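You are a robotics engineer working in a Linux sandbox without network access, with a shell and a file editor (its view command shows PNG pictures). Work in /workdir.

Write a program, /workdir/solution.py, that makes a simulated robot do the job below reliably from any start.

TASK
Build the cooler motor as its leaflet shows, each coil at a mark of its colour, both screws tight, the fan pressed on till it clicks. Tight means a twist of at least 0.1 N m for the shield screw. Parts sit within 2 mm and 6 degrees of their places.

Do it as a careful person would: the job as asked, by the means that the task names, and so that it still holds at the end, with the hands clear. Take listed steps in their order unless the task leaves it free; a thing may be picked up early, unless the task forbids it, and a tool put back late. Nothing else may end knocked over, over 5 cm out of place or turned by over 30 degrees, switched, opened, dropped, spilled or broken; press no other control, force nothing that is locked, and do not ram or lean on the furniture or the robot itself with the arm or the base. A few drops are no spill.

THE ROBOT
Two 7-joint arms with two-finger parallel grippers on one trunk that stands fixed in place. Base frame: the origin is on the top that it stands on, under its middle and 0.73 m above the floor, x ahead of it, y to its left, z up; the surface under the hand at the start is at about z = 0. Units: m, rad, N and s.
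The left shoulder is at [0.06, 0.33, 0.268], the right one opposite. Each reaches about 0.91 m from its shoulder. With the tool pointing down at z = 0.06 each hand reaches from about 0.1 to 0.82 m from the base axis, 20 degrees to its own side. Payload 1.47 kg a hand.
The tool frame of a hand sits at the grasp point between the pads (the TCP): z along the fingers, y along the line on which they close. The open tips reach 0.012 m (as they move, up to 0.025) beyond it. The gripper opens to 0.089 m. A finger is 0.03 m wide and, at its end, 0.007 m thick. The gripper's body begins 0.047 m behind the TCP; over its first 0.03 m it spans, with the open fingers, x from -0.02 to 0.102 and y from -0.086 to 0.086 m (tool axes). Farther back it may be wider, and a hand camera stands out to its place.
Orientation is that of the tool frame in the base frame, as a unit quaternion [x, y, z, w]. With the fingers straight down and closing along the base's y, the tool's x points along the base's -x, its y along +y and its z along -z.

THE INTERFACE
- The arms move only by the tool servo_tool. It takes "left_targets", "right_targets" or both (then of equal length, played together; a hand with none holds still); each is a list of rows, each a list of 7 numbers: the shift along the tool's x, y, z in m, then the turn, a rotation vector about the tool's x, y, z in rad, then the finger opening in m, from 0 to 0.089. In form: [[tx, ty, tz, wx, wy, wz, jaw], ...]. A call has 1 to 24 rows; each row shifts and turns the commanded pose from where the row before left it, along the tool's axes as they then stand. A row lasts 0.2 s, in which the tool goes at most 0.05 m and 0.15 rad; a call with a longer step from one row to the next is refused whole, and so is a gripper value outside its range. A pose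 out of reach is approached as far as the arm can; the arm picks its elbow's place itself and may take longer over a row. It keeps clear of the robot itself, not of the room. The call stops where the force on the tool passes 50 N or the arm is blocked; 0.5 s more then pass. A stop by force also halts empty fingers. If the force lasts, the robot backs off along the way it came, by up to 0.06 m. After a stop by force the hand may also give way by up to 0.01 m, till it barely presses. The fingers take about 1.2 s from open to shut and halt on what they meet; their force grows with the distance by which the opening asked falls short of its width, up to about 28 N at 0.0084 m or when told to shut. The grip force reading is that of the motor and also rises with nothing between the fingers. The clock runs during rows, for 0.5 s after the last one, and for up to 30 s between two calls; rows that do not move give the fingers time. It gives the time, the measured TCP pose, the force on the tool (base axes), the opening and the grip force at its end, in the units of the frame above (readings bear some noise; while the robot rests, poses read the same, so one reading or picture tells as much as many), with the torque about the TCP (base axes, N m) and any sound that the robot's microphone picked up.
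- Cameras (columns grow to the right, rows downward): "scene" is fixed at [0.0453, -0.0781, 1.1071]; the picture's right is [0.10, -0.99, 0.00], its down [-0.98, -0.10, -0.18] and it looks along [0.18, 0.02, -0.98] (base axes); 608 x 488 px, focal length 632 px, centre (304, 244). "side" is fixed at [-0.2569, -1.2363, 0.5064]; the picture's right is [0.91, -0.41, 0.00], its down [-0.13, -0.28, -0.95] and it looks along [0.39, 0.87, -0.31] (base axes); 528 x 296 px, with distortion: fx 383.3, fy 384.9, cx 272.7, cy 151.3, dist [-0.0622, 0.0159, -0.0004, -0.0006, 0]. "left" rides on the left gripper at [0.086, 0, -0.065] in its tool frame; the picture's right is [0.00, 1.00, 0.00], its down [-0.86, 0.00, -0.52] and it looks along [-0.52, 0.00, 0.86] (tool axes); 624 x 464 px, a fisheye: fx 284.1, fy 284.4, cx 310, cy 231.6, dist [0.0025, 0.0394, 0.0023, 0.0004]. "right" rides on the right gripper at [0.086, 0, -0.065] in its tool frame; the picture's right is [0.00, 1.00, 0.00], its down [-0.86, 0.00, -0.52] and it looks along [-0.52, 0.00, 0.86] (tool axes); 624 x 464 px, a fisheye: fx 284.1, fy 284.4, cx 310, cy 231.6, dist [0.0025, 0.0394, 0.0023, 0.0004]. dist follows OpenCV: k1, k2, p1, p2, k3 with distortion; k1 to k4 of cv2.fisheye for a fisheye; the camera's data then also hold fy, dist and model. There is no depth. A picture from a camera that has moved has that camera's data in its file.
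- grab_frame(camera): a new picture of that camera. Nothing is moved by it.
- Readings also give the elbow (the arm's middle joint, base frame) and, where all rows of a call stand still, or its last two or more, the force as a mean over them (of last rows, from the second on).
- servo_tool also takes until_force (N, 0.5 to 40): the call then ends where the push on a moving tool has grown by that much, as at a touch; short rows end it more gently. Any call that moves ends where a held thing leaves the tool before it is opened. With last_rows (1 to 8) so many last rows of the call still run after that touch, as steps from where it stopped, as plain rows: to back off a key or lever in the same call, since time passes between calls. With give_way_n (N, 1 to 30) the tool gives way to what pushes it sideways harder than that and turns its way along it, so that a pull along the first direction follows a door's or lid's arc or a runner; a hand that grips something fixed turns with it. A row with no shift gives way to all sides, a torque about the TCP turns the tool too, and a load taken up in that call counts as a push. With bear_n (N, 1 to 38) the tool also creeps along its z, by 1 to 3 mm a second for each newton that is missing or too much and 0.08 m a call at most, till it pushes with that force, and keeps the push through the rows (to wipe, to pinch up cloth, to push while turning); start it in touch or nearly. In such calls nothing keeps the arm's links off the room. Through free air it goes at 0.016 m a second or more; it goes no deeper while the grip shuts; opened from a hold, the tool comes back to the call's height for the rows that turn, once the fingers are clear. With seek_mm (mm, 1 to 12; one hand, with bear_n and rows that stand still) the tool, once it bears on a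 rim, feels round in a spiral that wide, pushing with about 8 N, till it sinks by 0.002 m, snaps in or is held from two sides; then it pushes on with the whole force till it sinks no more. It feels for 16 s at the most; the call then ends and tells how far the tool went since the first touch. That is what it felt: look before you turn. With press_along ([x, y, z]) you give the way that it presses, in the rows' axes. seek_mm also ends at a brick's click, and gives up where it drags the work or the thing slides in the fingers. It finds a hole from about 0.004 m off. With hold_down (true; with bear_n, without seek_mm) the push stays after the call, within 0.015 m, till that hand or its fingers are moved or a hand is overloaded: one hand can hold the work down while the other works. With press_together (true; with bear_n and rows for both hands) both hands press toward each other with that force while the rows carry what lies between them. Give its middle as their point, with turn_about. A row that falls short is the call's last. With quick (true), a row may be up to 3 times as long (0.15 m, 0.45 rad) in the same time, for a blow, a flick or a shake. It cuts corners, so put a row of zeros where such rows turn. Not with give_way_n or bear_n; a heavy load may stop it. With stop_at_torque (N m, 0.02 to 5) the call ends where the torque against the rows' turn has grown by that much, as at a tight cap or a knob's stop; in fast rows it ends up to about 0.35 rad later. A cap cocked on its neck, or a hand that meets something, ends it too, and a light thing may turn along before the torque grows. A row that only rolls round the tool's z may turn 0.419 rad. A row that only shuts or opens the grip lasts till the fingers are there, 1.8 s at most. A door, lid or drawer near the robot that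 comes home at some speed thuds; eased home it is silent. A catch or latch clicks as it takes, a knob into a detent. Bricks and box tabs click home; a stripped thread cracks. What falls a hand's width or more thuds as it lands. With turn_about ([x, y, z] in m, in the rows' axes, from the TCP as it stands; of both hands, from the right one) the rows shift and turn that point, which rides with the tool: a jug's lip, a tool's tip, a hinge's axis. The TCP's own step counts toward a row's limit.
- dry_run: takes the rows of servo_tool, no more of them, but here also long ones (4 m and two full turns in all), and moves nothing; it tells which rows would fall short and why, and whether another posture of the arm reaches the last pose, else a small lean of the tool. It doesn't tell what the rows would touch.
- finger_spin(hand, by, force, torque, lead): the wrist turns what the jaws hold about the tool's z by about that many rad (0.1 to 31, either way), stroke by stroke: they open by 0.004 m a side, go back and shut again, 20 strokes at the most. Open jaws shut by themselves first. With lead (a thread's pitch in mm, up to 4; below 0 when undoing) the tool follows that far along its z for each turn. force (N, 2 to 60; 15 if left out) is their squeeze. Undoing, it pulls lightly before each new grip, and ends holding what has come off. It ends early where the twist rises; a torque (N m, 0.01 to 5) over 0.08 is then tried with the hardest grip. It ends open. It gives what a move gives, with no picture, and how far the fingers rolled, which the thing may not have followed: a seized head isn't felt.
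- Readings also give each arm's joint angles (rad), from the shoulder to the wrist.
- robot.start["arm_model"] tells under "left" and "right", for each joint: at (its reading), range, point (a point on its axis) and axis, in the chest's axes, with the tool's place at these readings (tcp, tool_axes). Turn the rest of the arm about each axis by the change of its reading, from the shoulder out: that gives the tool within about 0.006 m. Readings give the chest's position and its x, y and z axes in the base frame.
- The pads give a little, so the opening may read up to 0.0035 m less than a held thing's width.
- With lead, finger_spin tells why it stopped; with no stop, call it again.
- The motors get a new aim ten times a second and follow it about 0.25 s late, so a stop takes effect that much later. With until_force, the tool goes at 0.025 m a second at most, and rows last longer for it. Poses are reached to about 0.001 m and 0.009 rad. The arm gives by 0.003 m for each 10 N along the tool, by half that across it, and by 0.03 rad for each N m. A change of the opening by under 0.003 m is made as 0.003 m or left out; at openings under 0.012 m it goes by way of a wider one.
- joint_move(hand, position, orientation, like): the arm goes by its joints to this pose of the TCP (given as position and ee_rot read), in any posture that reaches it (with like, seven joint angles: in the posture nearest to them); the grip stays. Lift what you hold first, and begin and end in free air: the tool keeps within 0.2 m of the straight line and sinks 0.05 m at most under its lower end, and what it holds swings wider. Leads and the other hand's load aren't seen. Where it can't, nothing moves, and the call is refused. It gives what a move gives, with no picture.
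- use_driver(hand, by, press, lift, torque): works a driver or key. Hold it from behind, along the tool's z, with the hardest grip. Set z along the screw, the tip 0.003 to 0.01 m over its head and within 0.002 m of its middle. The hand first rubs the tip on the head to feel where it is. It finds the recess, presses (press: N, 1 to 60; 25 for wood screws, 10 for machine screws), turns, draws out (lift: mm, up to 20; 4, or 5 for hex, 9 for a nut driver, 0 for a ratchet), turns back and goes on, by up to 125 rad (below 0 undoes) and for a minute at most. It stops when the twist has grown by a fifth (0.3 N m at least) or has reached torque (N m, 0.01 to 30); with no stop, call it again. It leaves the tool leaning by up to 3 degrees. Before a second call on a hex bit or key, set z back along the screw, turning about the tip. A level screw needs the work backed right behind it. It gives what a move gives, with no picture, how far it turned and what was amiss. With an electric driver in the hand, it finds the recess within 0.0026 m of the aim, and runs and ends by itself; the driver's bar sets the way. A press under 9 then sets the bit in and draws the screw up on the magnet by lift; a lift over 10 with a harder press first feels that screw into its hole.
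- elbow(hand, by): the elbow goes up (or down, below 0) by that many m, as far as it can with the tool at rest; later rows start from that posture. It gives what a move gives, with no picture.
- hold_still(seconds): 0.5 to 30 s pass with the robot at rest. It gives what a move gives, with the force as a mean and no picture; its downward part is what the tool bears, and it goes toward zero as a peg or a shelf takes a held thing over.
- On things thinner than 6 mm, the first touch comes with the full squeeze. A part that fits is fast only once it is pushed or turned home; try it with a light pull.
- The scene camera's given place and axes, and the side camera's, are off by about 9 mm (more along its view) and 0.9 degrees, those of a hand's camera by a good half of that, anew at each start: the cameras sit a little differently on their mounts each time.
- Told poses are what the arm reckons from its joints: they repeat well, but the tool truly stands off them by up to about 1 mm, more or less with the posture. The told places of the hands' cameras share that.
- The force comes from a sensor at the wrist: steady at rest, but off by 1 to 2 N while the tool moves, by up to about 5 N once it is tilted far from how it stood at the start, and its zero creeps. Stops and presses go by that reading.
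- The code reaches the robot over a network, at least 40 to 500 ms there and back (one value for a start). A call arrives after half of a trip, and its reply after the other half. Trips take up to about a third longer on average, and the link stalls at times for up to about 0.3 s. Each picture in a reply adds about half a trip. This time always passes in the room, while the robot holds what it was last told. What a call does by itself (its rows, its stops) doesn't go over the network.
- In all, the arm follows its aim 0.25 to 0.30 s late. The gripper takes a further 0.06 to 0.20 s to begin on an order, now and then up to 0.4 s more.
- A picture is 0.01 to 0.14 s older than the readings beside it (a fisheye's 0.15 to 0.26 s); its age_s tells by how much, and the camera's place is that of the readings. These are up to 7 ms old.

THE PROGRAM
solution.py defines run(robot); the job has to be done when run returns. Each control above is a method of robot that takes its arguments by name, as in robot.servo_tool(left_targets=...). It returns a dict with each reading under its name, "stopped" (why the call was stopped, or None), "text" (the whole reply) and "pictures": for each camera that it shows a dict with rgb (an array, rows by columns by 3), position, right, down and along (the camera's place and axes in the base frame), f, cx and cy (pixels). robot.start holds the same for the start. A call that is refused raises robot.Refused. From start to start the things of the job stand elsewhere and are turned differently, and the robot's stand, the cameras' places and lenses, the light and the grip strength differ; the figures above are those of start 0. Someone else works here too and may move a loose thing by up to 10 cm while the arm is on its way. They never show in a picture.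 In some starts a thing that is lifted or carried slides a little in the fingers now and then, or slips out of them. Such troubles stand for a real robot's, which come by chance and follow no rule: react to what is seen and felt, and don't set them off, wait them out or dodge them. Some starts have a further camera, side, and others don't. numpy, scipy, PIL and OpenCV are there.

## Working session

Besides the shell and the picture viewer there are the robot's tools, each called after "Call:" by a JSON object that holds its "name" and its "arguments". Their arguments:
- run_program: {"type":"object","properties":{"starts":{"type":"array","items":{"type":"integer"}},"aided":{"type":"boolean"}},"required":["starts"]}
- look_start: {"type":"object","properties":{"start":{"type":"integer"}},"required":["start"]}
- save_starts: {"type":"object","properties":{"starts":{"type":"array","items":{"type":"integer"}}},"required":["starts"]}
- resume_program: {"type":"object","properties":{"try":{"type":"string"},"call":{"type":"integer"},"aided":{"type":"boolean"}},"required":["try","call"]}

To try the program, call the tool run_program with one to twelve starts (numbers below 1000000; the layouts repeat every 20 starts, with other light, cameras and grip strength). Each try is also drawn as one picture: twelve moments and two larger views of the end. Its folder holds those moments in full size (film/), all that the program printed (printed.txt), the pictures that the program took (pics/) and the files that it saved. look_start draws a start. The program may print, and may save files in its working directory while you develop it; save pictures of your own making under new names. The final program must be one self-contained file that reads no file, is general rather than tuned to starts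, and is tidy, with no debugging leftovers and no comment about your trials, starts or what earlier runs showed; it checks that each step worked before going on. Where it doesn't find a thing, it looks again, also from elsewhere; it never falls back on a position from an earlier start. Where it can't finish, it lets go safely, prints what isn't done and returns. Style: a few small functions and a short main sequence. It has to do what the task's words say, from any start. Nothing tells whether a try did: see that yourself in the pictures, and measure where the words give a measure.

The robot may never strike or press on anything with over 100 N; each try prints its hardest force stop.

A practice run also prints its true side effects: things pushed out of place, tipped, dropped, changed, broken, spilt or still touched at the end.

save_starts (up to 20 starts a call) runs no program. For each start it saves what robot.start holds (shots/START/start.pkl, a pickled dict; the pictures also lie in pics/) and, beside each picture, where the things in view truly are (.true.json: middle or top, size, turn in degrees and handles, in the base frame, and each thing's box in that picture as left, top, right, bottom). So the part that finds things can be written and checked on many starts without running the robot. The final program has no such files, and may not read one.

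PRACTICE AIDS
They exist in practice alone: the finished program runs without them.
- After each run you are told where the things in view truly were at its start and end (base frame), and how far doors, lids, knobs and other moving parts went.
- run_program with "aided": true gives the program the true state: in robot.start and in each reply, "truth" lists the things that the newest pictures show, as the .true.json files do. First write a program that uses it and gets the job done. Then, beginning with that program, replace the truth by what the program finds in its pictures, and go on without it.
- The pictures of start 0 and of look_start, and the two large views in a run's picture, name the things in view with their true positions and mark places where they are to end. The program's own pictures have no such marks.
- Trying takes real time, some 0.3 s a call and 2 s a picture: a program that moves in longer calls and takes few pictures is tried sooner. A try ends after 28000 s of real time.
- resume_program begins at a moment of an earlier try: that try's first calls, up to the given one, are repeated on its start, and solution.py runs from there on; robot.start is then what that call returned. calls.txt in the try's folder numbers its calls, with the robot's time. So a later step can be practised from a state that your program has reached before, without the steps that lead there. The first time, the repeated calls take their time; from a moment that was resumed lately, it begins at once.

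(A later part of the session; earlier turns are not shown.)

Call:
{"name": "run_program", "arguments": {"starts": [140,141,143,148,149,150,151,153,156,157,158,159]}}

```text
start 140: the program ran to its end; ended at 3185 s after 1483 calls; force stops 0; side effects: none; picture: runs/046_start140/film.png
truly, at the start (base frame, m): blued spring washer middle [0.24, -0.272, 0.015], turned -90.0 degrees; sealed motor bearing middle [0.24, -0.327, 0.018], turned -90.0 degrees; red pole coil middle [0.259, 0.05, 0.02], turned -99.0 degrees; yellow pole coil middle [0.316, 0.023, 0.02], turned -43.0 degrees; red pole coil middle [0.092, 0.008, 0.02], turned -97.0 degrees; yellow pole coil middle [0.289, 0.103, 0.02], turned -35.0 degrees; red pole coil middle [0.155, 0.179, 0.02], turned -37.0 degrees; yellow pole coil middle [0.308, 0.202, 0.02], turned -12.0 degrees; red pole coil middle [0.163, 0.232, 0.02], turned 83.0 degrees; yellow pole coil middle [0.224, 0.175, 0.02], turned -178.0 degrees; cage rotor middle [0.527, -0.387, 0.042], turned -80.0 degrees; brass rotor spacer middle [0.171, -0.457, 0.005], turned -79.0 degrees; sealed motor bearing middle [0.24, -0.383, 0.018], turned -90.0 degrees; upper motor shield middle [0.435, 0.075, 0.013], turned -10.0 degrees; black water slinger middle [0.483, -0.156, 0.003], turned -38.0 degrees; shield screw middle [0.334, -0.278, 0.004], turned 94.0 degrees
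truly, at the end (base frame, m): sealed motor bearing middle [0.356, -0.09, 0.01], turned -58.0 degrees; red pole coil middle [0.391, -0.09, 0.03], turned 1.0 degrees; yellow pole coil middle [0.33, -0.116, 0.03], turned -135.0 degrees; red pole coil middle [0.319, -0.09, 0.03], turned -180.0 degrees; yellow pole coil middle [0.38, -0.065, 0.03], turned 45.0 degrees; red pole coil middle [0.355, -0.054, 0.03], turned 90.0 degrees; yellow pole coil middle [0.33, -0.065, 0.03], turned 135.0 degrees; red pole coil middle [0.355, -0.126, 0.03], turned -90.0 degrees; yellow pole coil middle [0.381, -0.115, 0.03], turned -46.0 degrees; cage rotor middle [0.355, -0.091, 0.049], turned -50.0 degrees; sealed motor bearing middle [0.355, -0.09, 0.057], turned -19.0 degrees; upper motor shield middle [0.355, -0.091, 0.055], turned -90.0 degrees; black water slinger middle [0.356, -0.091, 0.071], turned -68.0 degrees; shield screw middle [0.355, -0.156, 0.042], turned -90.0 degrees; cream cooling fan middle [0.355, -0.091, 0.087], turned 120.0 degrees; red cross screwdriver middle [0.332, -0.433, 0.01], turned 72.0 degrees
the red coil slipped out; trying again
the red coil is not where it was; trying again
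there is no room for the fingers at the red coil; trying again
the yellow coil slipped out; trying again
the yellow coil slipped out; trying again
the driver has slid in the hand or off the screw; trying again
the driver has slid in the hand or off the screw; trying again
the screw is not tight yet; trying again
the screw is not tight yet; trying again
the driver has swung between the pads; trying again
the driver slipped out; trying again
the driver had to be drawn out of a corner; trying again
the driver had to be drawn out of a corner; trying again
the driver had to be drawn out of a corner; trying again
the driver had to be drawn out of a corner; trying again
the driver had to be drawn out of a corner; trying again
the driver has slid in the hand or off the screw; trying again
The motor is built.

start 141: the program ran to its end; ended at 1945 s after 872 calls; force stops 0; side effects: none; picture: runs/046_start141/film.png
truly, at the start (base frame, m): blued spring washer middle [0.24, -0.372, 0.015], turned -90.0 degrees; sealed motor bearing middle [0.24, -0.427, 0.018], turned -90.0 degrees; red pole coil middle [0.287, 0.068, 0.02], turned 141.0 degrees; yellow pole coil middle [0.201, -0.166, 0.02], turned 45.0 degrees; red pole coil middle [0.137, -0.047, 0.02], turned -172.0 degrees; yellow pole coil middle [0.263, -0.034, 0.02], turned 25.0 degrees; red pole coil middle [0.204, 0.034, 0.02], turned 134.0 degrees; yellow pole coil middle [0.129, 0.027, 0.02], turned -134.0 degrees; red pole coil middle [0.127, 0.098, 0.02], turned 34.0 degrees; yellow pole coil middle [0.282, 0.162, 0.02], turned -99.0 degrees; cage rotor middle [0.454, -0.258, 0.042], turned 4.0 degrees; brass rotor spacer middle [0.4, -0.583, 0.005], turned -162.0 degrees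; sealed motor bearing middle [0.24, -0.483, 0.018], turned -90.0 degrees; upper motor shield middle [0.435, -0.025, 0.013], turned -10.0 degrees; black water slinger middle [0.094, -0.418, 0.003], turned 67.0 degrees; shield screw middle [0.506, -0.334, 0.004], turned -55.0 degrees
truly, at the end (base frame, m): blued spring washer middle [0.355, -0.19, 0.005], turned -3.0 degrees; sealed motor bearing middle [0.355, -0.189, 0.057], turned 16.0 degrees; red pole coil middle [0.391, -0.19, 0.03], turned 0.0 degrees; yellow pole coil middle [0.38, -0.215, 0.03], turned -43.0 degrees; red pole coil middle [0.355, -0.225, 0.03], turned -90.0 degrees; yellow pole coil middle [0.33, -0.165, 0.03], turned 134.0 degrees; red pole coil middle [0.355, -0.155, 0.03], turned 91.0 degrees; yellow pole coil middle [0.33, -0.215, 0.03], turned -136.0 degrees; red pole coil middle [0.32, -0.19, 0.03], turned 180.0 degrees; yellow pole coil middle [0.38, -0.164, 0.03], turned 46.0 degrees; cage rotor middle [0.356, -0.19, 0.049], turned 31.0 degrees; brass rotor spacer middle [0.355, -0.19, 0.049], turned -107.0 degrees; sealed motor bearing middle [0.355, -0.19, 0.01], turned 22.0 degrees; upper motor shield middle [0.356, -0.189, 0.055], turned -90.0 degrees; black water slinger middle [0.356, -0.19, 0.071], turned 141.0 degrees; shield screw middle [0.355, -0.124, 0.042], turned 42.0 degrees
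The motor is built.

start 143: the program ran to its end; ended at 3383 s after 1359 calls; force stops 0; side effects: none; picture: runs/046_start143/film.png
truly, at the start (base frame, m): blued spring washer middle [0.19, -0.122, 0.015], turned -90.0 degrees; sealed motor bearing middle [0.19, -0.177, 0.018], turned -90.0 degrees; red pole coil middle [0.088, 0.084, 0.02], turned -121.0 degrees; yellow pole coil middle [0.216, 0.12, 0.02], turned 21.0 degrees; red pole coil middle [0.137, 0.233, 0.02], turned 73.0 degrees; yellow pole coil middle [0.241, 0.186, 0.02], turned 11.0 degrees; red pole coil middle [0.234, 0.249, 0.02], turned 37.0 degrees; yellow pole coil middle [0.337, 0.377, 0.02], turned -42.0 degrees; red pole coil middle [0.159, 0.482, 0.02], turned 109.0 degrees; yellow pole coil middle [0.338, 0.48, 0.02], turned -16.0 degrees; cage rotor middle [0.185, 0.028, 0.042], turned -71.0 degrees; brass rotor spacer middle [0.095, -0.035, 0.005], turned -166.0 degrees; sealed motor bearing middle [0.19, -0.233, 0.018], turned -90.0 degrees; upper motor shield middle [0.356, 0.228, 0.013], turned 93.0 degrees; black water slinger middle [0.093, -0.103, 0.003], turned 15.0 degrees; shield screw middle [0.352, -0.121, 0.004], turned -46.0 degrees
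truly, at the end (base frame, m): sealed motor bearing middle [0.303, 0.06, 0.057], turned -51.0 degrees; red pole coil middle [0.339, 0.064, 0.03], turned 3.0 degrees; yellow pole coil middle [0.281, 0.034, 0.03], turned -133.0 degrees; red pole coil middle [0.268, 0.058, 0.03], turned -176.0 degrees; yellow pole coil middle [0.276, 0.084, 0.03], turned 140.0 degrees; red pole coil middle [0.301, 0.096, 0.03], turned 95.0 degrees; yellow pole coil middle [0.326, 0.088, 0.03], turned 49.0 degrees; red pole coil middle [0.306, 0.025, 0.03], turned -86.0 degrees; yellow pole coil middle [0.331, 0.038, 0.03], turned -42.0 degrees; cage rotor middle [0.304, 0.06, 0.049], turned -37.0 degrees; sealed motor bearing middle [0.304, 0.06, 0.01], turned -49.0 degrees; upper motor shield middle [0.304, 0.06, 0.055], turned 94.0 degrees; black water slinger middle [0.093, -0.103, 0.003], turned 15.0 degrees; cream cooling fan middle [0.476, 0.382, 0.01], turned 147.0 degrees
the red coil slipped out; trying again
the bearing slipped out; trying again
the fingers met something at the bearing; trying again
the fingers met something at the bearing; trying again
the fingers met something at the bearing; trying again
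the fingers met something at the bearing; trying again
the bearing slipped out; trying again
the fingers met something at the bearing; trying again
there is no room for the fingers at the bearing; trying again
the driver slipped out; trying again
the driver had to be drawn out of a corner; trying again
the driver had to be drawn out of a corner; trying again
the driver had to be drawn out of a corner; trying again
the driver had to be drawn out of a corner; trying again
the driver had to be drawn out of a corner; trying again
the driver had to be drawn out of a corner; trying again
the driver had to be drawn out of a corner; trying again
the driver had to be drawn out of a corner; trying again
the driver had to be drawn out of a corner; trying again
the driver had to be drawn out of a corner; trying again
the driver had to be drawn out of a corner; trying again
the driver had to be drawn out of a corner; trying again
the driver had to be drawn out of a corner; trying again
the driver had to be drawn out of a corner; trying again
the driver had to be drawn out of a corner
the driver had to be drawn out of a corner; trying again
the driver had to be drawn out of a corner; trying again
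the driver had to be drawn out of a corner; trying again
the driver had to be drawn out of a corner; trying again
the driver had to be drawn out of a corner; trying again
the driver had to be drawn out of a corner; trying again
the driver had to be drawn out of a corner; trying again
the driver had to be drawn out of a corner
the driver had to be drawn out of a corner
Not done: tightening the screws, slinger, fan

start 148: the program ran to its end; ended at 2543 s after 1139 calls; force stops 0; side effects: none; picture: runs/046_start148/film.png
truly, at the start (base frame, m): blued spring washer middle [0.19, -0.172, 0.015], turned -90.0 degrees; sealed motor bearing middle [0.19, -0.227, 0.018], turned -90.0 degrees; red pole coil middle [0.168, 0.009, 0.02], turned 130.0 degrees; yellow pole coil middle [0.254, 0.125, 0.02], turned -34.0 degrees; red pole coil middle [0.055, 0.155, 0.02], turned -135.0 degrees; yellow pole coil middle [0.154, 0.124, 0.02], turned -12.0 degrees; red pole coil middle [0.112, 0.236, 0.02], turned 30.0 degrees; yellow pole coil middle [0.288, 0.295, 0.02], turned 15.0 degrees; red pole coil middle [0.001, 0.221, 0.02], turned 118.0 degrees; yellow pole coil middle [0.146, 0.291, 0.02], turned 139.0 degrees; cage rotor middle [0.08, 0.062, 0.042], turned 147.0 degrees; brass rotor spacer middle [0.242, -0.37, 0.005], turned -122.0 degrees; sealed motor bearing middle [0.19, -0.283, 0.018], turned -90.0 degrees; upper motor shield middle [0.378, 0.176, 0.013], turned -7.0 degrees; black water slinger middle [0.128, -0.119, 0.003], turned -124.0 degrees; shield screw middle [0.455, -0.256, 0.004], turned -141.0 degrees
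truly, at the end (base frame, m): blued spring washer middle [0.304, 0.01, 0.005], turned 147.0 degrees; sealed motor bearing middle [0.303, 0.01, 0.057], turned -114.0 degrees; red pole coil middle [0.268, 0.01, 0.03], turned 179.0 degrees; yellow pole coil middle [0.328, 0.035, 0.03], turned 45.0 degrees; red pole coil middle [0.339, 0.01, 0.03], turned 1.0 degrees; yellow pole coil middle [0.328, -0.016, 0.03], turned -45.0 degrees; red pole coil middle [0.303, 0.045, 0.03], turned 90.0 degrees; red pole coil middle [0.304, -0.026, 0.03], turned -91.0 degrees; yellow pole coil middle [0.278, -0.016, 0.03], turned -135.0 degrees; cage rotor middle [0.303, 0.01, 0.049], turned 177.0 degrees; brass rotor spacer middle [0.303, 0.01, 0.049], turned -34.0 degrees; sealed motor bearing middle [0.303, 0.01, 0.01], turned -38.0 degrees; upper motor shield middle [0.303, 0.01, 0.055], turned -90.0 degrees; black water slinger middle [0.303, 0.01, 0.071], turned -172.0 degrees; shield screw middle [0.303, -0.056, 0.042], turned -100.0 degrees; shield screw middle [0.303, 0.076, 0.042], turned 54.0 degrees
the screw is not tight yet; trying again
the driver has slid in the hand or off the screw; trying again
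The motor is built.

start 149: the program ran to its end; ended at 2025 s after 879 calls; force stops 0; side effects: none; picture: runs/046_start149/film.png
truly, at the start (base frame, m): blued spring washer middle [0.19, -0.122, 0.015], turned -90.0 degrees; sealed motor bearing middle [0.19, -0.177, 0.018], turned -90.0 degrees; red pole coil middle [0.168, 0.091, 0.02], turned 9.0 degrees; yellow pole coil middle [0.264, 0.19, 0.02], turned -86.0 degrees; red pole coil middle [0.139, 0.204, 0.02], turned -20.0 degrees; yellow pole coil middle [0.194, 0.219, 0.02], turned 12.0 degrees; red pole coil middle [0.153, 0.361, 0.02], turned 45.0 degrees; yellow pole coil middle [0.256, 0.304, 0.02], turned -24.0 degrees; red pole coil middle [0.271, 0.499, 0.02], turned 38.0 degrees; yellow pole coil middle [0.229, 0.372, 0.02], turned -48.0 degrees; cage rotor middle [0.057, -0.192, 0.042], turned 101.0 degrees; brass rotor spacer middle [0.083, 0.067, 0.005], turned 82.0 degrees; sealed motor bearing middle [0.19, -0.233, 0.018], turned -90.0 degrees; upper motor shield middle [0.385, 0.225, 0.013], turned -10.0 degrees; black water slinger middle [0.243, -0.07, 0.003], turned 142.0 degrees; shield screw middle [0.414, -0.337, 0.004], turned -16.0 degrees
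truly, at the end (base frame, m): sealed motor bearing middle [0.303, 0.065, 0.057], turned 54.0 degrees; red pole coil middle [0.299, 0.101, 0.03], turned 97.0 degrees; yellow pole coil middle [0.331, 0.043, 0.03], turned -39.0 degrees; red pole coil middle [0.338, 0.069, 0.03], turned 6.0 degrees; yellow pole coil middle [0.325, 0.093, 0.03], turned 52.0 degrees; red pole coil middle [0.307, 0.03, 0.03], turned -84.0 degrees; yellow pole coil middle [0.281, 0.037, 0.03], turned -128.0 degrees; red pole coil middle [0.267, 0.061, 0.03], turned -173.0 degrees; yellow pole coil middle [0.275, 0.087, 0.03], turned 142.0 degrees; sealed motor bearing middle [0.303, 0.065, 0.01], turned -66.0 degrees; upper motor shield middle [0.303, 0.065, 0.055], turned -83.0 degrees; black water slinger middle [0.303, 0.065, 0.071], turned 82.0 degrees; shield screw middle [0.311, -0.001, 0.042], turned -119.0 degrees; cream cooling fan middle [0.303, 0.065, 0.087], turned 8.0 degrees
The motor is built.

start 150: the program ran to its end; ended at 2288 s after 1060 calls; force stops 0; side effects: none; picture: runs/046_start150/film.png
truly, at the start (base frame, m): blued spring washer middle [0.24, -0.172, 0.015], turned -90.0 degrees; sealed motor bearing middle [0.24, -0.227, 0.018], turned -90.0 degrees; red pole coil middle [0.217, 0.041, 0.02], turned -93.0 degrees; yellow pole coil middle [0.255, 0.127, 0.02], turned -30.0 degrees; red pole coil middle [0.103, 0.206, 0.02], turned -152.0 degrees; yellow pole coil middle [0.219, 0.19, 0.02], turned 129.0 degrees; red pole coil middle [0.242, 0.26, 0.02], turned 125.0 degrees; yellow pole coil middle [0.302, 0.261, 0.02], turned -1.0 degrees; red pole coil middle [0.257, 0.397, 0.02], turned -57.0 degrees; yellow pole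 coil middle [0.3, 0.335, 0.02], turned -42.0 degrees; cage rotor middle [0.119, -0.158, 0.038], turned 131.0 degrees; brass rotor spacer middle [0.341, -0.121, 0.005], turned 34.0 degrees; sealed motor bearing middle [0.24, -0.283, 0.018], turned -90.0 degrees; upper motor shield middle [0.425, 0.183, 0.013], turned -8.0 degrees; black water slinger middle [0.144, -0.188, 0.003], turned -8.0 degrees; shield screw middle [0.357, -0.167, 0.004], turned 120.0 degrees
truly, at the end (base frame, m): blued spring washer middle [0.354, 0.009, 0.005], turned 147.0 degrees; sealed motor bearing middle [0.353, 0.009, 0.01], turned -161.0 degrees; red pole coil middle [0.389, 0.01, 0.03], turned 1.0 degrees; yellow pole coil middle [0.379, 0.035, 0.03], turned 48.0 degrees; red pole coil middle [0.355, -0.027, 0.03], turned -88.0 degrees; yellow pole coil middle [0.328, 0.034, 0.03], turned 138.0 degrees; red pole coil middle [0.353, 0.045, 0.03], turned 93.0 degrees; yellow pole coil middle [0.38, -0.015, 0.03], turned -43.0 degrees; red pole coil middle [0.318, 0.008, 0.03], turned -178.0 degrees; yellow pole coil middle [0.33, -0.017, 0.03], turned -136.0 degrees; cage rotor middle [0.354, 0.009, 0.049], turned -106.0 degrees; brass rotor spacer middle [0.353, 0.009, 0.049], turned -8.0 degrees; sealed motor bearing middle [0.354, 0.009, 0.057], turned -73.0 degrees; upper motor shield middle [0.354, 0.009, 0.055], turned -88.0 degrees; black water slinger middle [0.354, 0.009, 0.071], turned 20.0 degrees; shield screw middle [0.352, 0.075, 0.042], turned 70.0 degrees
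the red coil slipped out; trying again
the red coil is not where it was; trying again
the red coil slipped out; trying again
the yellow coil slipped out; trying again
the fingers met something at the rotor; trying again
the screw is not tight yet; trying again
the screw is not tight yet; trying again
The motor is built.

start 151: the program ran to its end; ended at 2749 s after 1089 calls; force stops 0; side effects: none; picture: runs/046_start151/film.png
truly, at the start (base frame, m): blued spring washer middle [0.24, -0.172, 0.015], turned -90.0 degrees; sealed motor bearing middle [0.24, -0.227, 0.018], turned -90.0 degrees; red pole coil middle [0.168, 0.001, 0.02], turned 102.0 degrees; yellow pole coil middle [0.235, 0.047, 0.02], turned 81.0 degrees; red pole coil middle [0.141, 0.187, 0.02], turned 51.0 degrees; yellow pole coil middle [0.188, 0.101, 0.02], turned 2.0 degrees; red pole coil middle [0.137, 0.251, 0.02], turned 0.0 degrees; yellow pole coil middle [0.259, 0.231, 0.02], turned 46.0 degrees; red pole coil middle [0.249, 0.351, 0.02], turned -139.0 degrees; yellow pole coil middle [0.304, 0.332, 0.02], turned -123.0 degrees; cage rotor middle [0.106, 0.02, 0.042], turned 143.0 degrees; brass rotor spacer middle [0.185, -0.28, 0.005], turned 92.0 degrees; sealed motor bearing middle [0.24, -0.283, 0.018], turned -90.0 degrees; upper motor shield middle [0.435, 0.175, 0.013], turned -10.0 degrees; black water slinger middle [0.282, -0.106, 0.003], turned 162.0 degrees; shield screw middle [0.283, -0.289, 0.004], turned 91.0 degrees
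truly, at the end (base frame, m): sealed motor bearing middle [0.354, 0.013, 0.01], turned -149.0 degrees; red pole coil middle [0.389, 0.015, 0.03], turned 5.0 degrees; yellow pole coil middle [0.377, 0.04, 0.03], turned 46.0 degrees; red pole coil middle [0.356, -0.023, 0.03], turned -86.0 degrees; yellow pole coil middle [0.38, -0.01, 0.03], turned -41.0 degrees; red pole coil middle [0.351, 0.048, 0.03], turned 92.0 degrees; yellow pole coil middle [0.327, 0.036, 0.03], turned 139.0 degrees; red pole coil middle [0.319, 0.01, 0.03], turned -179.0 degrees; yellow pole coil middle [0.33, -0.014, 0.03], turned -131.0 degrees; cage rotor middle [0.354, 0.013, 0.049], turned 101.0 degrees; sealed motor bearing middle [0.353, 0.013, 0.057], turned -47.0 degrees; upper motor shield middle [0.354, 0.013, 0.055], turned -86.0 degrees; black water slinger middle [0.354, 0.012, 0.071], turned -97.0 degrees; shield screw middle [0.358, -0.053, 0.042], turned -78.0 degrees; cream cooling fan middle [0.354, 0.013, 0.087], turned -175.0 degrees
the red coil is not where it was; trying again
the driver has slid in the hand or off the screw; trying again
the screw is not tight yet; trying again
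the driver has swung between the pads; trying again
the screw is not tight yet; trying again
The motor is built.

start 153: the program ran to its end; ended at 2088 s after 920 calls; force stops 0; side effects: none; picture: runs/046_start153/film.png
truly, at the start (base frame, m): blued spring washer middle [0.24, -0.472, 0.015], turned -90.0 degrees; sealed motor bearing middle [0.24, -0.527, 0.018], turned -90.0 degrees; red pole coil middle [0.17, -0.189, 0.02], turned 124.0 degrees; yellow pole coil middle [0.313, -0.15, 0.02], turned -6.0 degrees; red pole coil middle [0.245, -0.195, 0.02], turned 0.0 degrees; yellow pole coil middle [0.316, -0.105, 0.02], turned -1.0 degrees; red pole coil middle [0.354, 0.019, 0.02], turned -2.0 degrees; yellow pole coil middle [0.256, -0.089, 0.02], turned 37.0 degrees; red pole coil middle [0.063, -0.105, 0.02], turned -104.0 degrees; yellow pole coil middle [0.207, 0.081, 0.02], turned 175.0 degrees; cage rotor middle [0.153, -0.587, 0.042], turned 118.0 degrees; brass rotor spacer middle [0.211, -0.092, 0.005], turned -95.0 degrees; sealed motor bearing middle [0.24, -0.583, 0.018], turned -90.0 degrees; upper motor shield middle [0.435, -0.125, 0.013], turned -10.0 degrees; black water slinger middle [0.259, -0.336, 0.003], turned 55.0 degrees; shield screw middle [0.296, -0.396, 0.004], turned 50.0 degrees
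truly, at the end (base frame, m): blued spring washer middle [0.355, -0.29, 0.005], turned 20.0 degrees; sealed motor bearing middle [0.356, -0.29, 0.01], turned 20.0 degrees; red pole coil middle [0.32, -0.289, 0.03], turned 179.0 degrees; yellow pole coil middle [0.381, -0.315, 0.03], turned -45.0 degrees; red pole coil middle [0.356, -0.255, 0.03], turned 92.0 degrees; yellow pole coil middle [0.33, -0.315, 0.03], turned -135.0 degrees; red pole coil middle [0.391, -0.29, 0.03], turned 0.0 degrees; yellow pole coil middle [0.331, -0.265, 0.03], turned 133.0 degrees; red pole coil middle [0.355, -0.325, 0.03], turned -89.0 degrees; yellow pole coil middle [0.381, -0.265, 0.03], turned 44.0 degrees; cage rotor middle [0.355, -0.29, 0.049], turned -166.0 degrees; sealed motor bearing middle [0.355, -0.29, 0.057], turned 13.0 degrees; upper motor shield middle [0.355, -0.29, 0.055], turned -91.0 degrees; black water slinger middle [0.355, -0.29, 0.071], turned -21.0 degrees; shield screw middle [0.356, -0.224, 0.042], turned 87.0 degrees; shield screw middle [0.355, -0.356, 0.042], turned -98.0 degrees
The motor is built.

start 156: the program ran to its end; ended at 2177 s after 936 calls; force stops 0; side effects: none; picture: runs/046_start156/film.png
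truly, at the start (base frame, m): blued spring washer middle [0.24, -0.272, 0.015], turned -90.0 degrees; sealed motor bearing middle [0.24, -0.327, 0.018], turned -90.0 degrees; red pole coil middle [0.171, -0.034, 0.02], turned -93.0 degrees; yellow pole coil middle [0.185, -0.083, 0.02], turned -164.0 degrees; red pole coil middle [0.284, 0.032, 0.02], turned 22.0 degrees; yellow pole coil middle [0.314, 0.114, 0.02], turned -29.0 degrees; red pole coil middle [0.206, 0.102, 0.02], turned -5.0 degrees; yellow pole coil middle [0.208, 0.159, 0.02], turned 6.0 degrees; red pole coil middle [0.183, 0.327, 0.02], turned 11.0 degrees; yellow pole coil middle [0.163, 0.258, 0.02], turned 157.0 degrees; cage rotor middle [0.352, -0.398, 0.022], turned -91.0 degrees; brass rotor spacer middle [0.187, 0.017, 0.005], turned -112.0 degrees; sealed motor bearing middle [0.24, -0.383, 0.018], turned -90.0 degrees; upper motor shield middle [0.433, 0.08, 0.013], turned -11.0 degrees; black water slinger middle [0.229, -0.019, 0.003], turned -7.0 degrees; shield screw middle [0.319, -0.244, 0.004], turned -1.0 degrees
truly, at the end (base frame, m): sealed motor bearing middle [0.355, -0.09, 0.057], turned -54.0 degrees; red pole coil middle [0.32, -0.09, 0.03], turned -180.0 degrees; yellow pole coil middle [0.33, -0.115, 0.03], turned -136.0 degrees; red pole coil middle [0.355, -0.126, 0.03], turned -90.0 degrees; yellow pole coil middle [0.381, -0.065, 0.03], turned 45.0 degrees; red pole coil middle [0.355, -0.054, 0.03], turned 90.0 degrees; yellow pole coil middle [0.33, -0.064, 0.03], turned 134.0 degrees; red pole coil middle [0.391, -0.09, 0.03], turned 0.0 degrees; yellow pole coil middle [0.38, -0.116, 0.03], turned -46.0 degrees; cage rotor middle [0.355, -0.09, 0.049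], turned -55.0 degrees; brass rotor spacer middle [0.355, -0.09, 0.049], turned -89.0 degrees; sealed motor bearing middle [0.355, -0.09, 0.01], turned -20.0 degrees; upper motor shield middle [0.355, -0.09, 0.055], turned -91.0 degrees; black water slinger middle [0.355, -0.09, 0.071], turned -27.0 degrees; shield screw middle [0.356, -0.024, 0.042], turned 76.0 degrees; shield screw middle [0.355, -0.156, 0.042], turned -106.0 degrees
the screw is not tight yet; trying again
The motor is built.

start 157: the program ran to its end; ended at 2319 s after 1077 calls; force stops 0; side effects: none; picture: runs/046_start157/film.png
truly, at the start (base frame, m): blued spring washer middle [0.24, -0.172, 0.015], turned -90.0 degrees; sealed motor bearing middle [0.24, -0.227, 0.018], turned -90.0 degrees; red pole coil middle [0.174, 0.061, 0.02], turned -109.0 degrees; yellow pole coil middle [0.275, 0.147, 0.02], turned -1.0 degrees; red pole coil middle [0.186, 0.193, 0.02], turned -51.0 degrees; yellow pole coil middle [0.208, 0.127, 0.02], turned 14.0 degrees; red pole coil middle [0.19, 0.246, 0.02], turned -101.0 degrees; yellow pole coil middle [0.329, 0.281, 0.02], turned -179.0 degrees; red pole coil middle [0.189, 0.358, 0.02], turned -145.0 degrees; yellow pole coil middle [0.305, 0.351, 0.02], turned -38.0 degrees; cage rotor middle [0.245, -0.015, 0.042], turned -103.0 degrees; brass rotor spacer middle [0.469, 0.01, 0.005], turned 48.0 degrees; sealed motor bearing middle [0.24, -0.283, 0.018], turned -90.0 degrees; upper motor shield middle [0.435, 0.175, 0.013], turned -10.0 degrees; black water slinger middle [0.232, 0.047, 0.003], turned 48.0 degrees; shield screw middle [0.481, -0.119, 0.004], turned -45.0 degrees
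truly, at the end (base frame, m): blued spring washer middle [0.353, 0.008, 0.005], turned 149.0 degrees; sealed motor bearing middle [0.354, 0.008, 0.01], turned -165.0 degrees; red pole coil middle [0.318, 0.008, 0.03], turned -176.0 degrees; yellow pole coil middle [0.379, -0.017, 0.03], turned -43.0 degrees; red pole coil middle [0.389, 0.009, 0.03], turned 0.0 degrees; yellow pole coil middle [0.329, 0.033, 0.03], turned 138.0 degrees; red pole coil middle [0.354, -0.027, 0.03], turned -87.0 degrees; yellow pole coil middle [0.329, -0.018, 0.03], turned -134.0 degrees; red pole coil middle [0.354, 0.043, 0.03], turned 92.0 degrees; yellow pole coil middle [0.378, 0.034, 0.03], turned 46.0 degrees; cage rotor middle [0.354, 0.008, 0.049], turned 26.0 degrees; brass rotor spacer middle [0.354, 0.008, 0.049], turned 13.0 degrees; sealed motor bearing middle [0.354, 0.008, 0.057], turned -52.0 degrees; upper motor shield middle [0.354, 0.008, 0.055], turned -89.0 degrees; black water slinger middle [0.354, 0.008, 0.071], turned 76.0 degrees; shield screw middle [0.355, -0.058, 0.042], turned -99.0 degrees
the rotor is not where it was; trying again
the driver has slid in the hand or off the screw; trying again
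the driver has swung between the pads; trying again
The motor is built.

start 158: the program ran to its end; ended at 2358 s after 1052 calls; force stops 0; side effects: none; picture: runs/046_start158/film.png
truly, at the start (base frame, m): blued spring washer middle [0.24, -0.272, 0.015], turned -90.0 degrees; sealed motor bearing middle [0.239, -0.327, 0.018], turned -91.0 degrees; red pole coil middle [0.204, 0.021, 0.02], turned -64.0 degrees; yellow pole coil middle [0.276, 0.013, 0.02], turned -1.0 degrees; red pole coil middle [0.218, 0.128, 0.02], turned 112.0 degrees; yellow pole coil middle [0.396, 0.078, 0.02], turned -7.0 degrees; red pole coil middle [0.205, 0.192, 0.02], turned -9.0 degrees; yellow pole coil middle [0.317, 0.077, 0.02], turned 6.0 degrees; red pole coil middle [0.254, 0.351, 0.02], turned 11.0 degrees; yellow pole coil middle [0.302, 0.254, 0.02], turned 108.0 degrees; cage rotor middle [0.475, -0.16, 0.042], turned -70.0 degrees; brass rotor spacer middle [0.111, -0.263, 0.005], turned -45.0 degrees; sealed motor bearing middle [0.24, -0.383, 0.018], turned -90.0 degrees; upper motor shield middle [0.173, -0.127, 0.013], turned -25.0 degrees; black water slinger middle [0.487, -0.289, 0.003], turned -58.0 degrees; shield screw middle [0.39, -0.318, 0.004], turned -42.0 degrees
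truly, at the end (base frame, m): blued spring washer middle [0.355, -0.089, 0.005], turned -124.0 degrees; sealed motor bearing middle [0.356, -0.09, 0.01], turned -52.0 degrees; red pole coil middle [0.355, -0.125, 0.03], turned -90.0 degrees; yellow pole coil middle [0.381, -0.115, 0.03], turned -46.0 degrees; red pole coil middle [0.356, -0.055, 0.03], turned 90.0 degrees; yellow pole coil middle [0.331, -0.065, 0.03], turned 137.0 degrees; red pole coil middle [0.391, -0.09, 0.03], turned 1.0 degrees; yellow pole coil middle [0.381, -0.064, 0.03], turned 44.0 degrees; red pole coil middle [0.32, -0.089, 0.03], turned -178.0 degrees; yellow pole coil middle [0.33, -0.114, 0.03], turned -134.0 degrees; cage rotor middle [0.355, -0.09, 0.049], turned -99.0 degrees; sealed motor bearing middle [0.355, -0.09, 0.057], turned -19.0 degrees; upper motor shield middle [0.355, -0.09, 0.055], turned -91.0 degrees; black water slinger middle [0.356, -0.09, 0.071], turned -14.0 degrees; shield screw middle [0.356, -0.024, 0.042], turned 86.0 degrees; shield screw middle [0.355, -0.156, 0.042], turned -87.0 degrees
the yellow coil slipped out; trying again
the driver has slid in the hand or off the screw; trying again
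the screw is not tight yet; trying again
the driver has slid in the hand or off the screw; trying again
The motor is built.

start 159: the program ran to its end; ended at 2974 s after 1206 calls; force stops 0; side effects: none; picture: runs/046_start159/film.png
truly, at the start (base frame, m): blued spring washer middle [0.24, -0.172, 0.015], turned -90.0 degrees; sealed motor bearing middle [0.24, -0.227, 0.018], turned -90.0 degrees; red pole coil middle [0.208, 0.102, 0.02], turned -123.0 degrees; yellow pole coil middle [0.444, 0.05, 0.02], turned -6.0 degrees; red pole coil middle [0.169, 0.239, 0.02], turned 57.0 degrees; yellow pole coil middle [0.286, 0.141, 0.02], turned 2.0 degrees; red pole coil middle [0.25, 0.233, 0.02], turned -27.0 degrees; yellow pole coil middle [0.281, 0.305, 0.02], turned 0.0 degrees; red pole coil middle [0.163, 0.187, 0.02], turned -23.0 degrees; yellow pole coil middle [0.197, 0.327, 0.02], turned -143.0 degrees; cage rotor middle [0.23, 0.029, 0.042], turned -46.0 degrees; brass rotor spacer middle [0.241, -0.042, 0.005], turned -10.0 degrees; sealed motor bearing middle [0.24, -0.283, 0.018], turned -90.0 degrees; upper motor shield middle [0.432, 0.189, 0.013], turned -9.0 degrees; black water slinger middle [0.126, 0.001, 0.003], turned 6.0 degrees; shield screw middle [0.291, -0.128, 0.004], turned 23.0 degrees
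truly, at the end (base frame, m): sealed motor bearing middle [0.353, 0.01, 0.057], turned -150.0 degrees; red pole coil middle [0.351, -0.026, 0.03], turned -92.0 degrees; yellow pole coil middle [0.377, -0.016, 0.03], turned -47.0 degrees; red pole coil middle [0.354, 0.045, 0.03], turned 89.0 degrees; yellow pole coil middle [0.329, 0.037, 0.03], turned 135.0 degrees; red pole coil middle [0.317, 0.011, 0.03], turned 174.0 degrees; yellow pole coil middle [0.379, 0.034, 0.03], turned 45.0 degrees; red pole coil middle [0.389, 0.009, 0.03], turned -2.0 degrees; yellow pole coil middle [0.326, -0.014, 0.03], turned -134.0 degrees; cage rotor middle [0.353, 0.01, 0.049], turned -76.0 degrees; sealed motor bearing middle [0.353, 0.01, 0.01], turned -59.0 degrees; upper motor shield middle [0.353, 0.01, 0.055], turned -92.0 degrees; black water slinger middle [0.353, 0.01, 0.071], turned 45.0 degrees; shield screw middle [0.355, 0.076, 0.042], turned 20.0 degrees; shield screw middle [0.351, -0.056, 0.042], turned -101.0 degrees; cream cooling fan middle [0.353, 0.01, 0.087], turned -2.0 degrees
the yellow coil slipped out; trying again
the yellow coil lies otherwise than it seemed; trying again
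the shield lies otherwise than it seemed; trying again
the shield lies otherwise than it seemed; trying again
the shield lies otherwise than it seemed; trying again
the shield lies otherwise than it seemed; trying again
the screw would not go in; trying again
the driver has slid in the hand or off the screw; trying again
the screw is not tight yet; trying again
the driver has swung between the pads; trying again
the screw is not tight yet; trying again
The motor is built.
```

```bash
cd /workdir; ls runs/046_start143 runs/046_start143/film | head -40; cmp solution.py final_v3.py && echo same
```

```text
runs/046_start143:
calls.txt
film
film.png
pics
printed.txt
solution.py

runs/046_start143/film:
00_0s.png
01_116s.png
02_215s.png
03_335s.png
04_533s.png
05_835s.png
06_1149s.png
07_1495s.png
08_1859s.png
09_2297s.png
10_2833s.png
11_3383s.png
same
```

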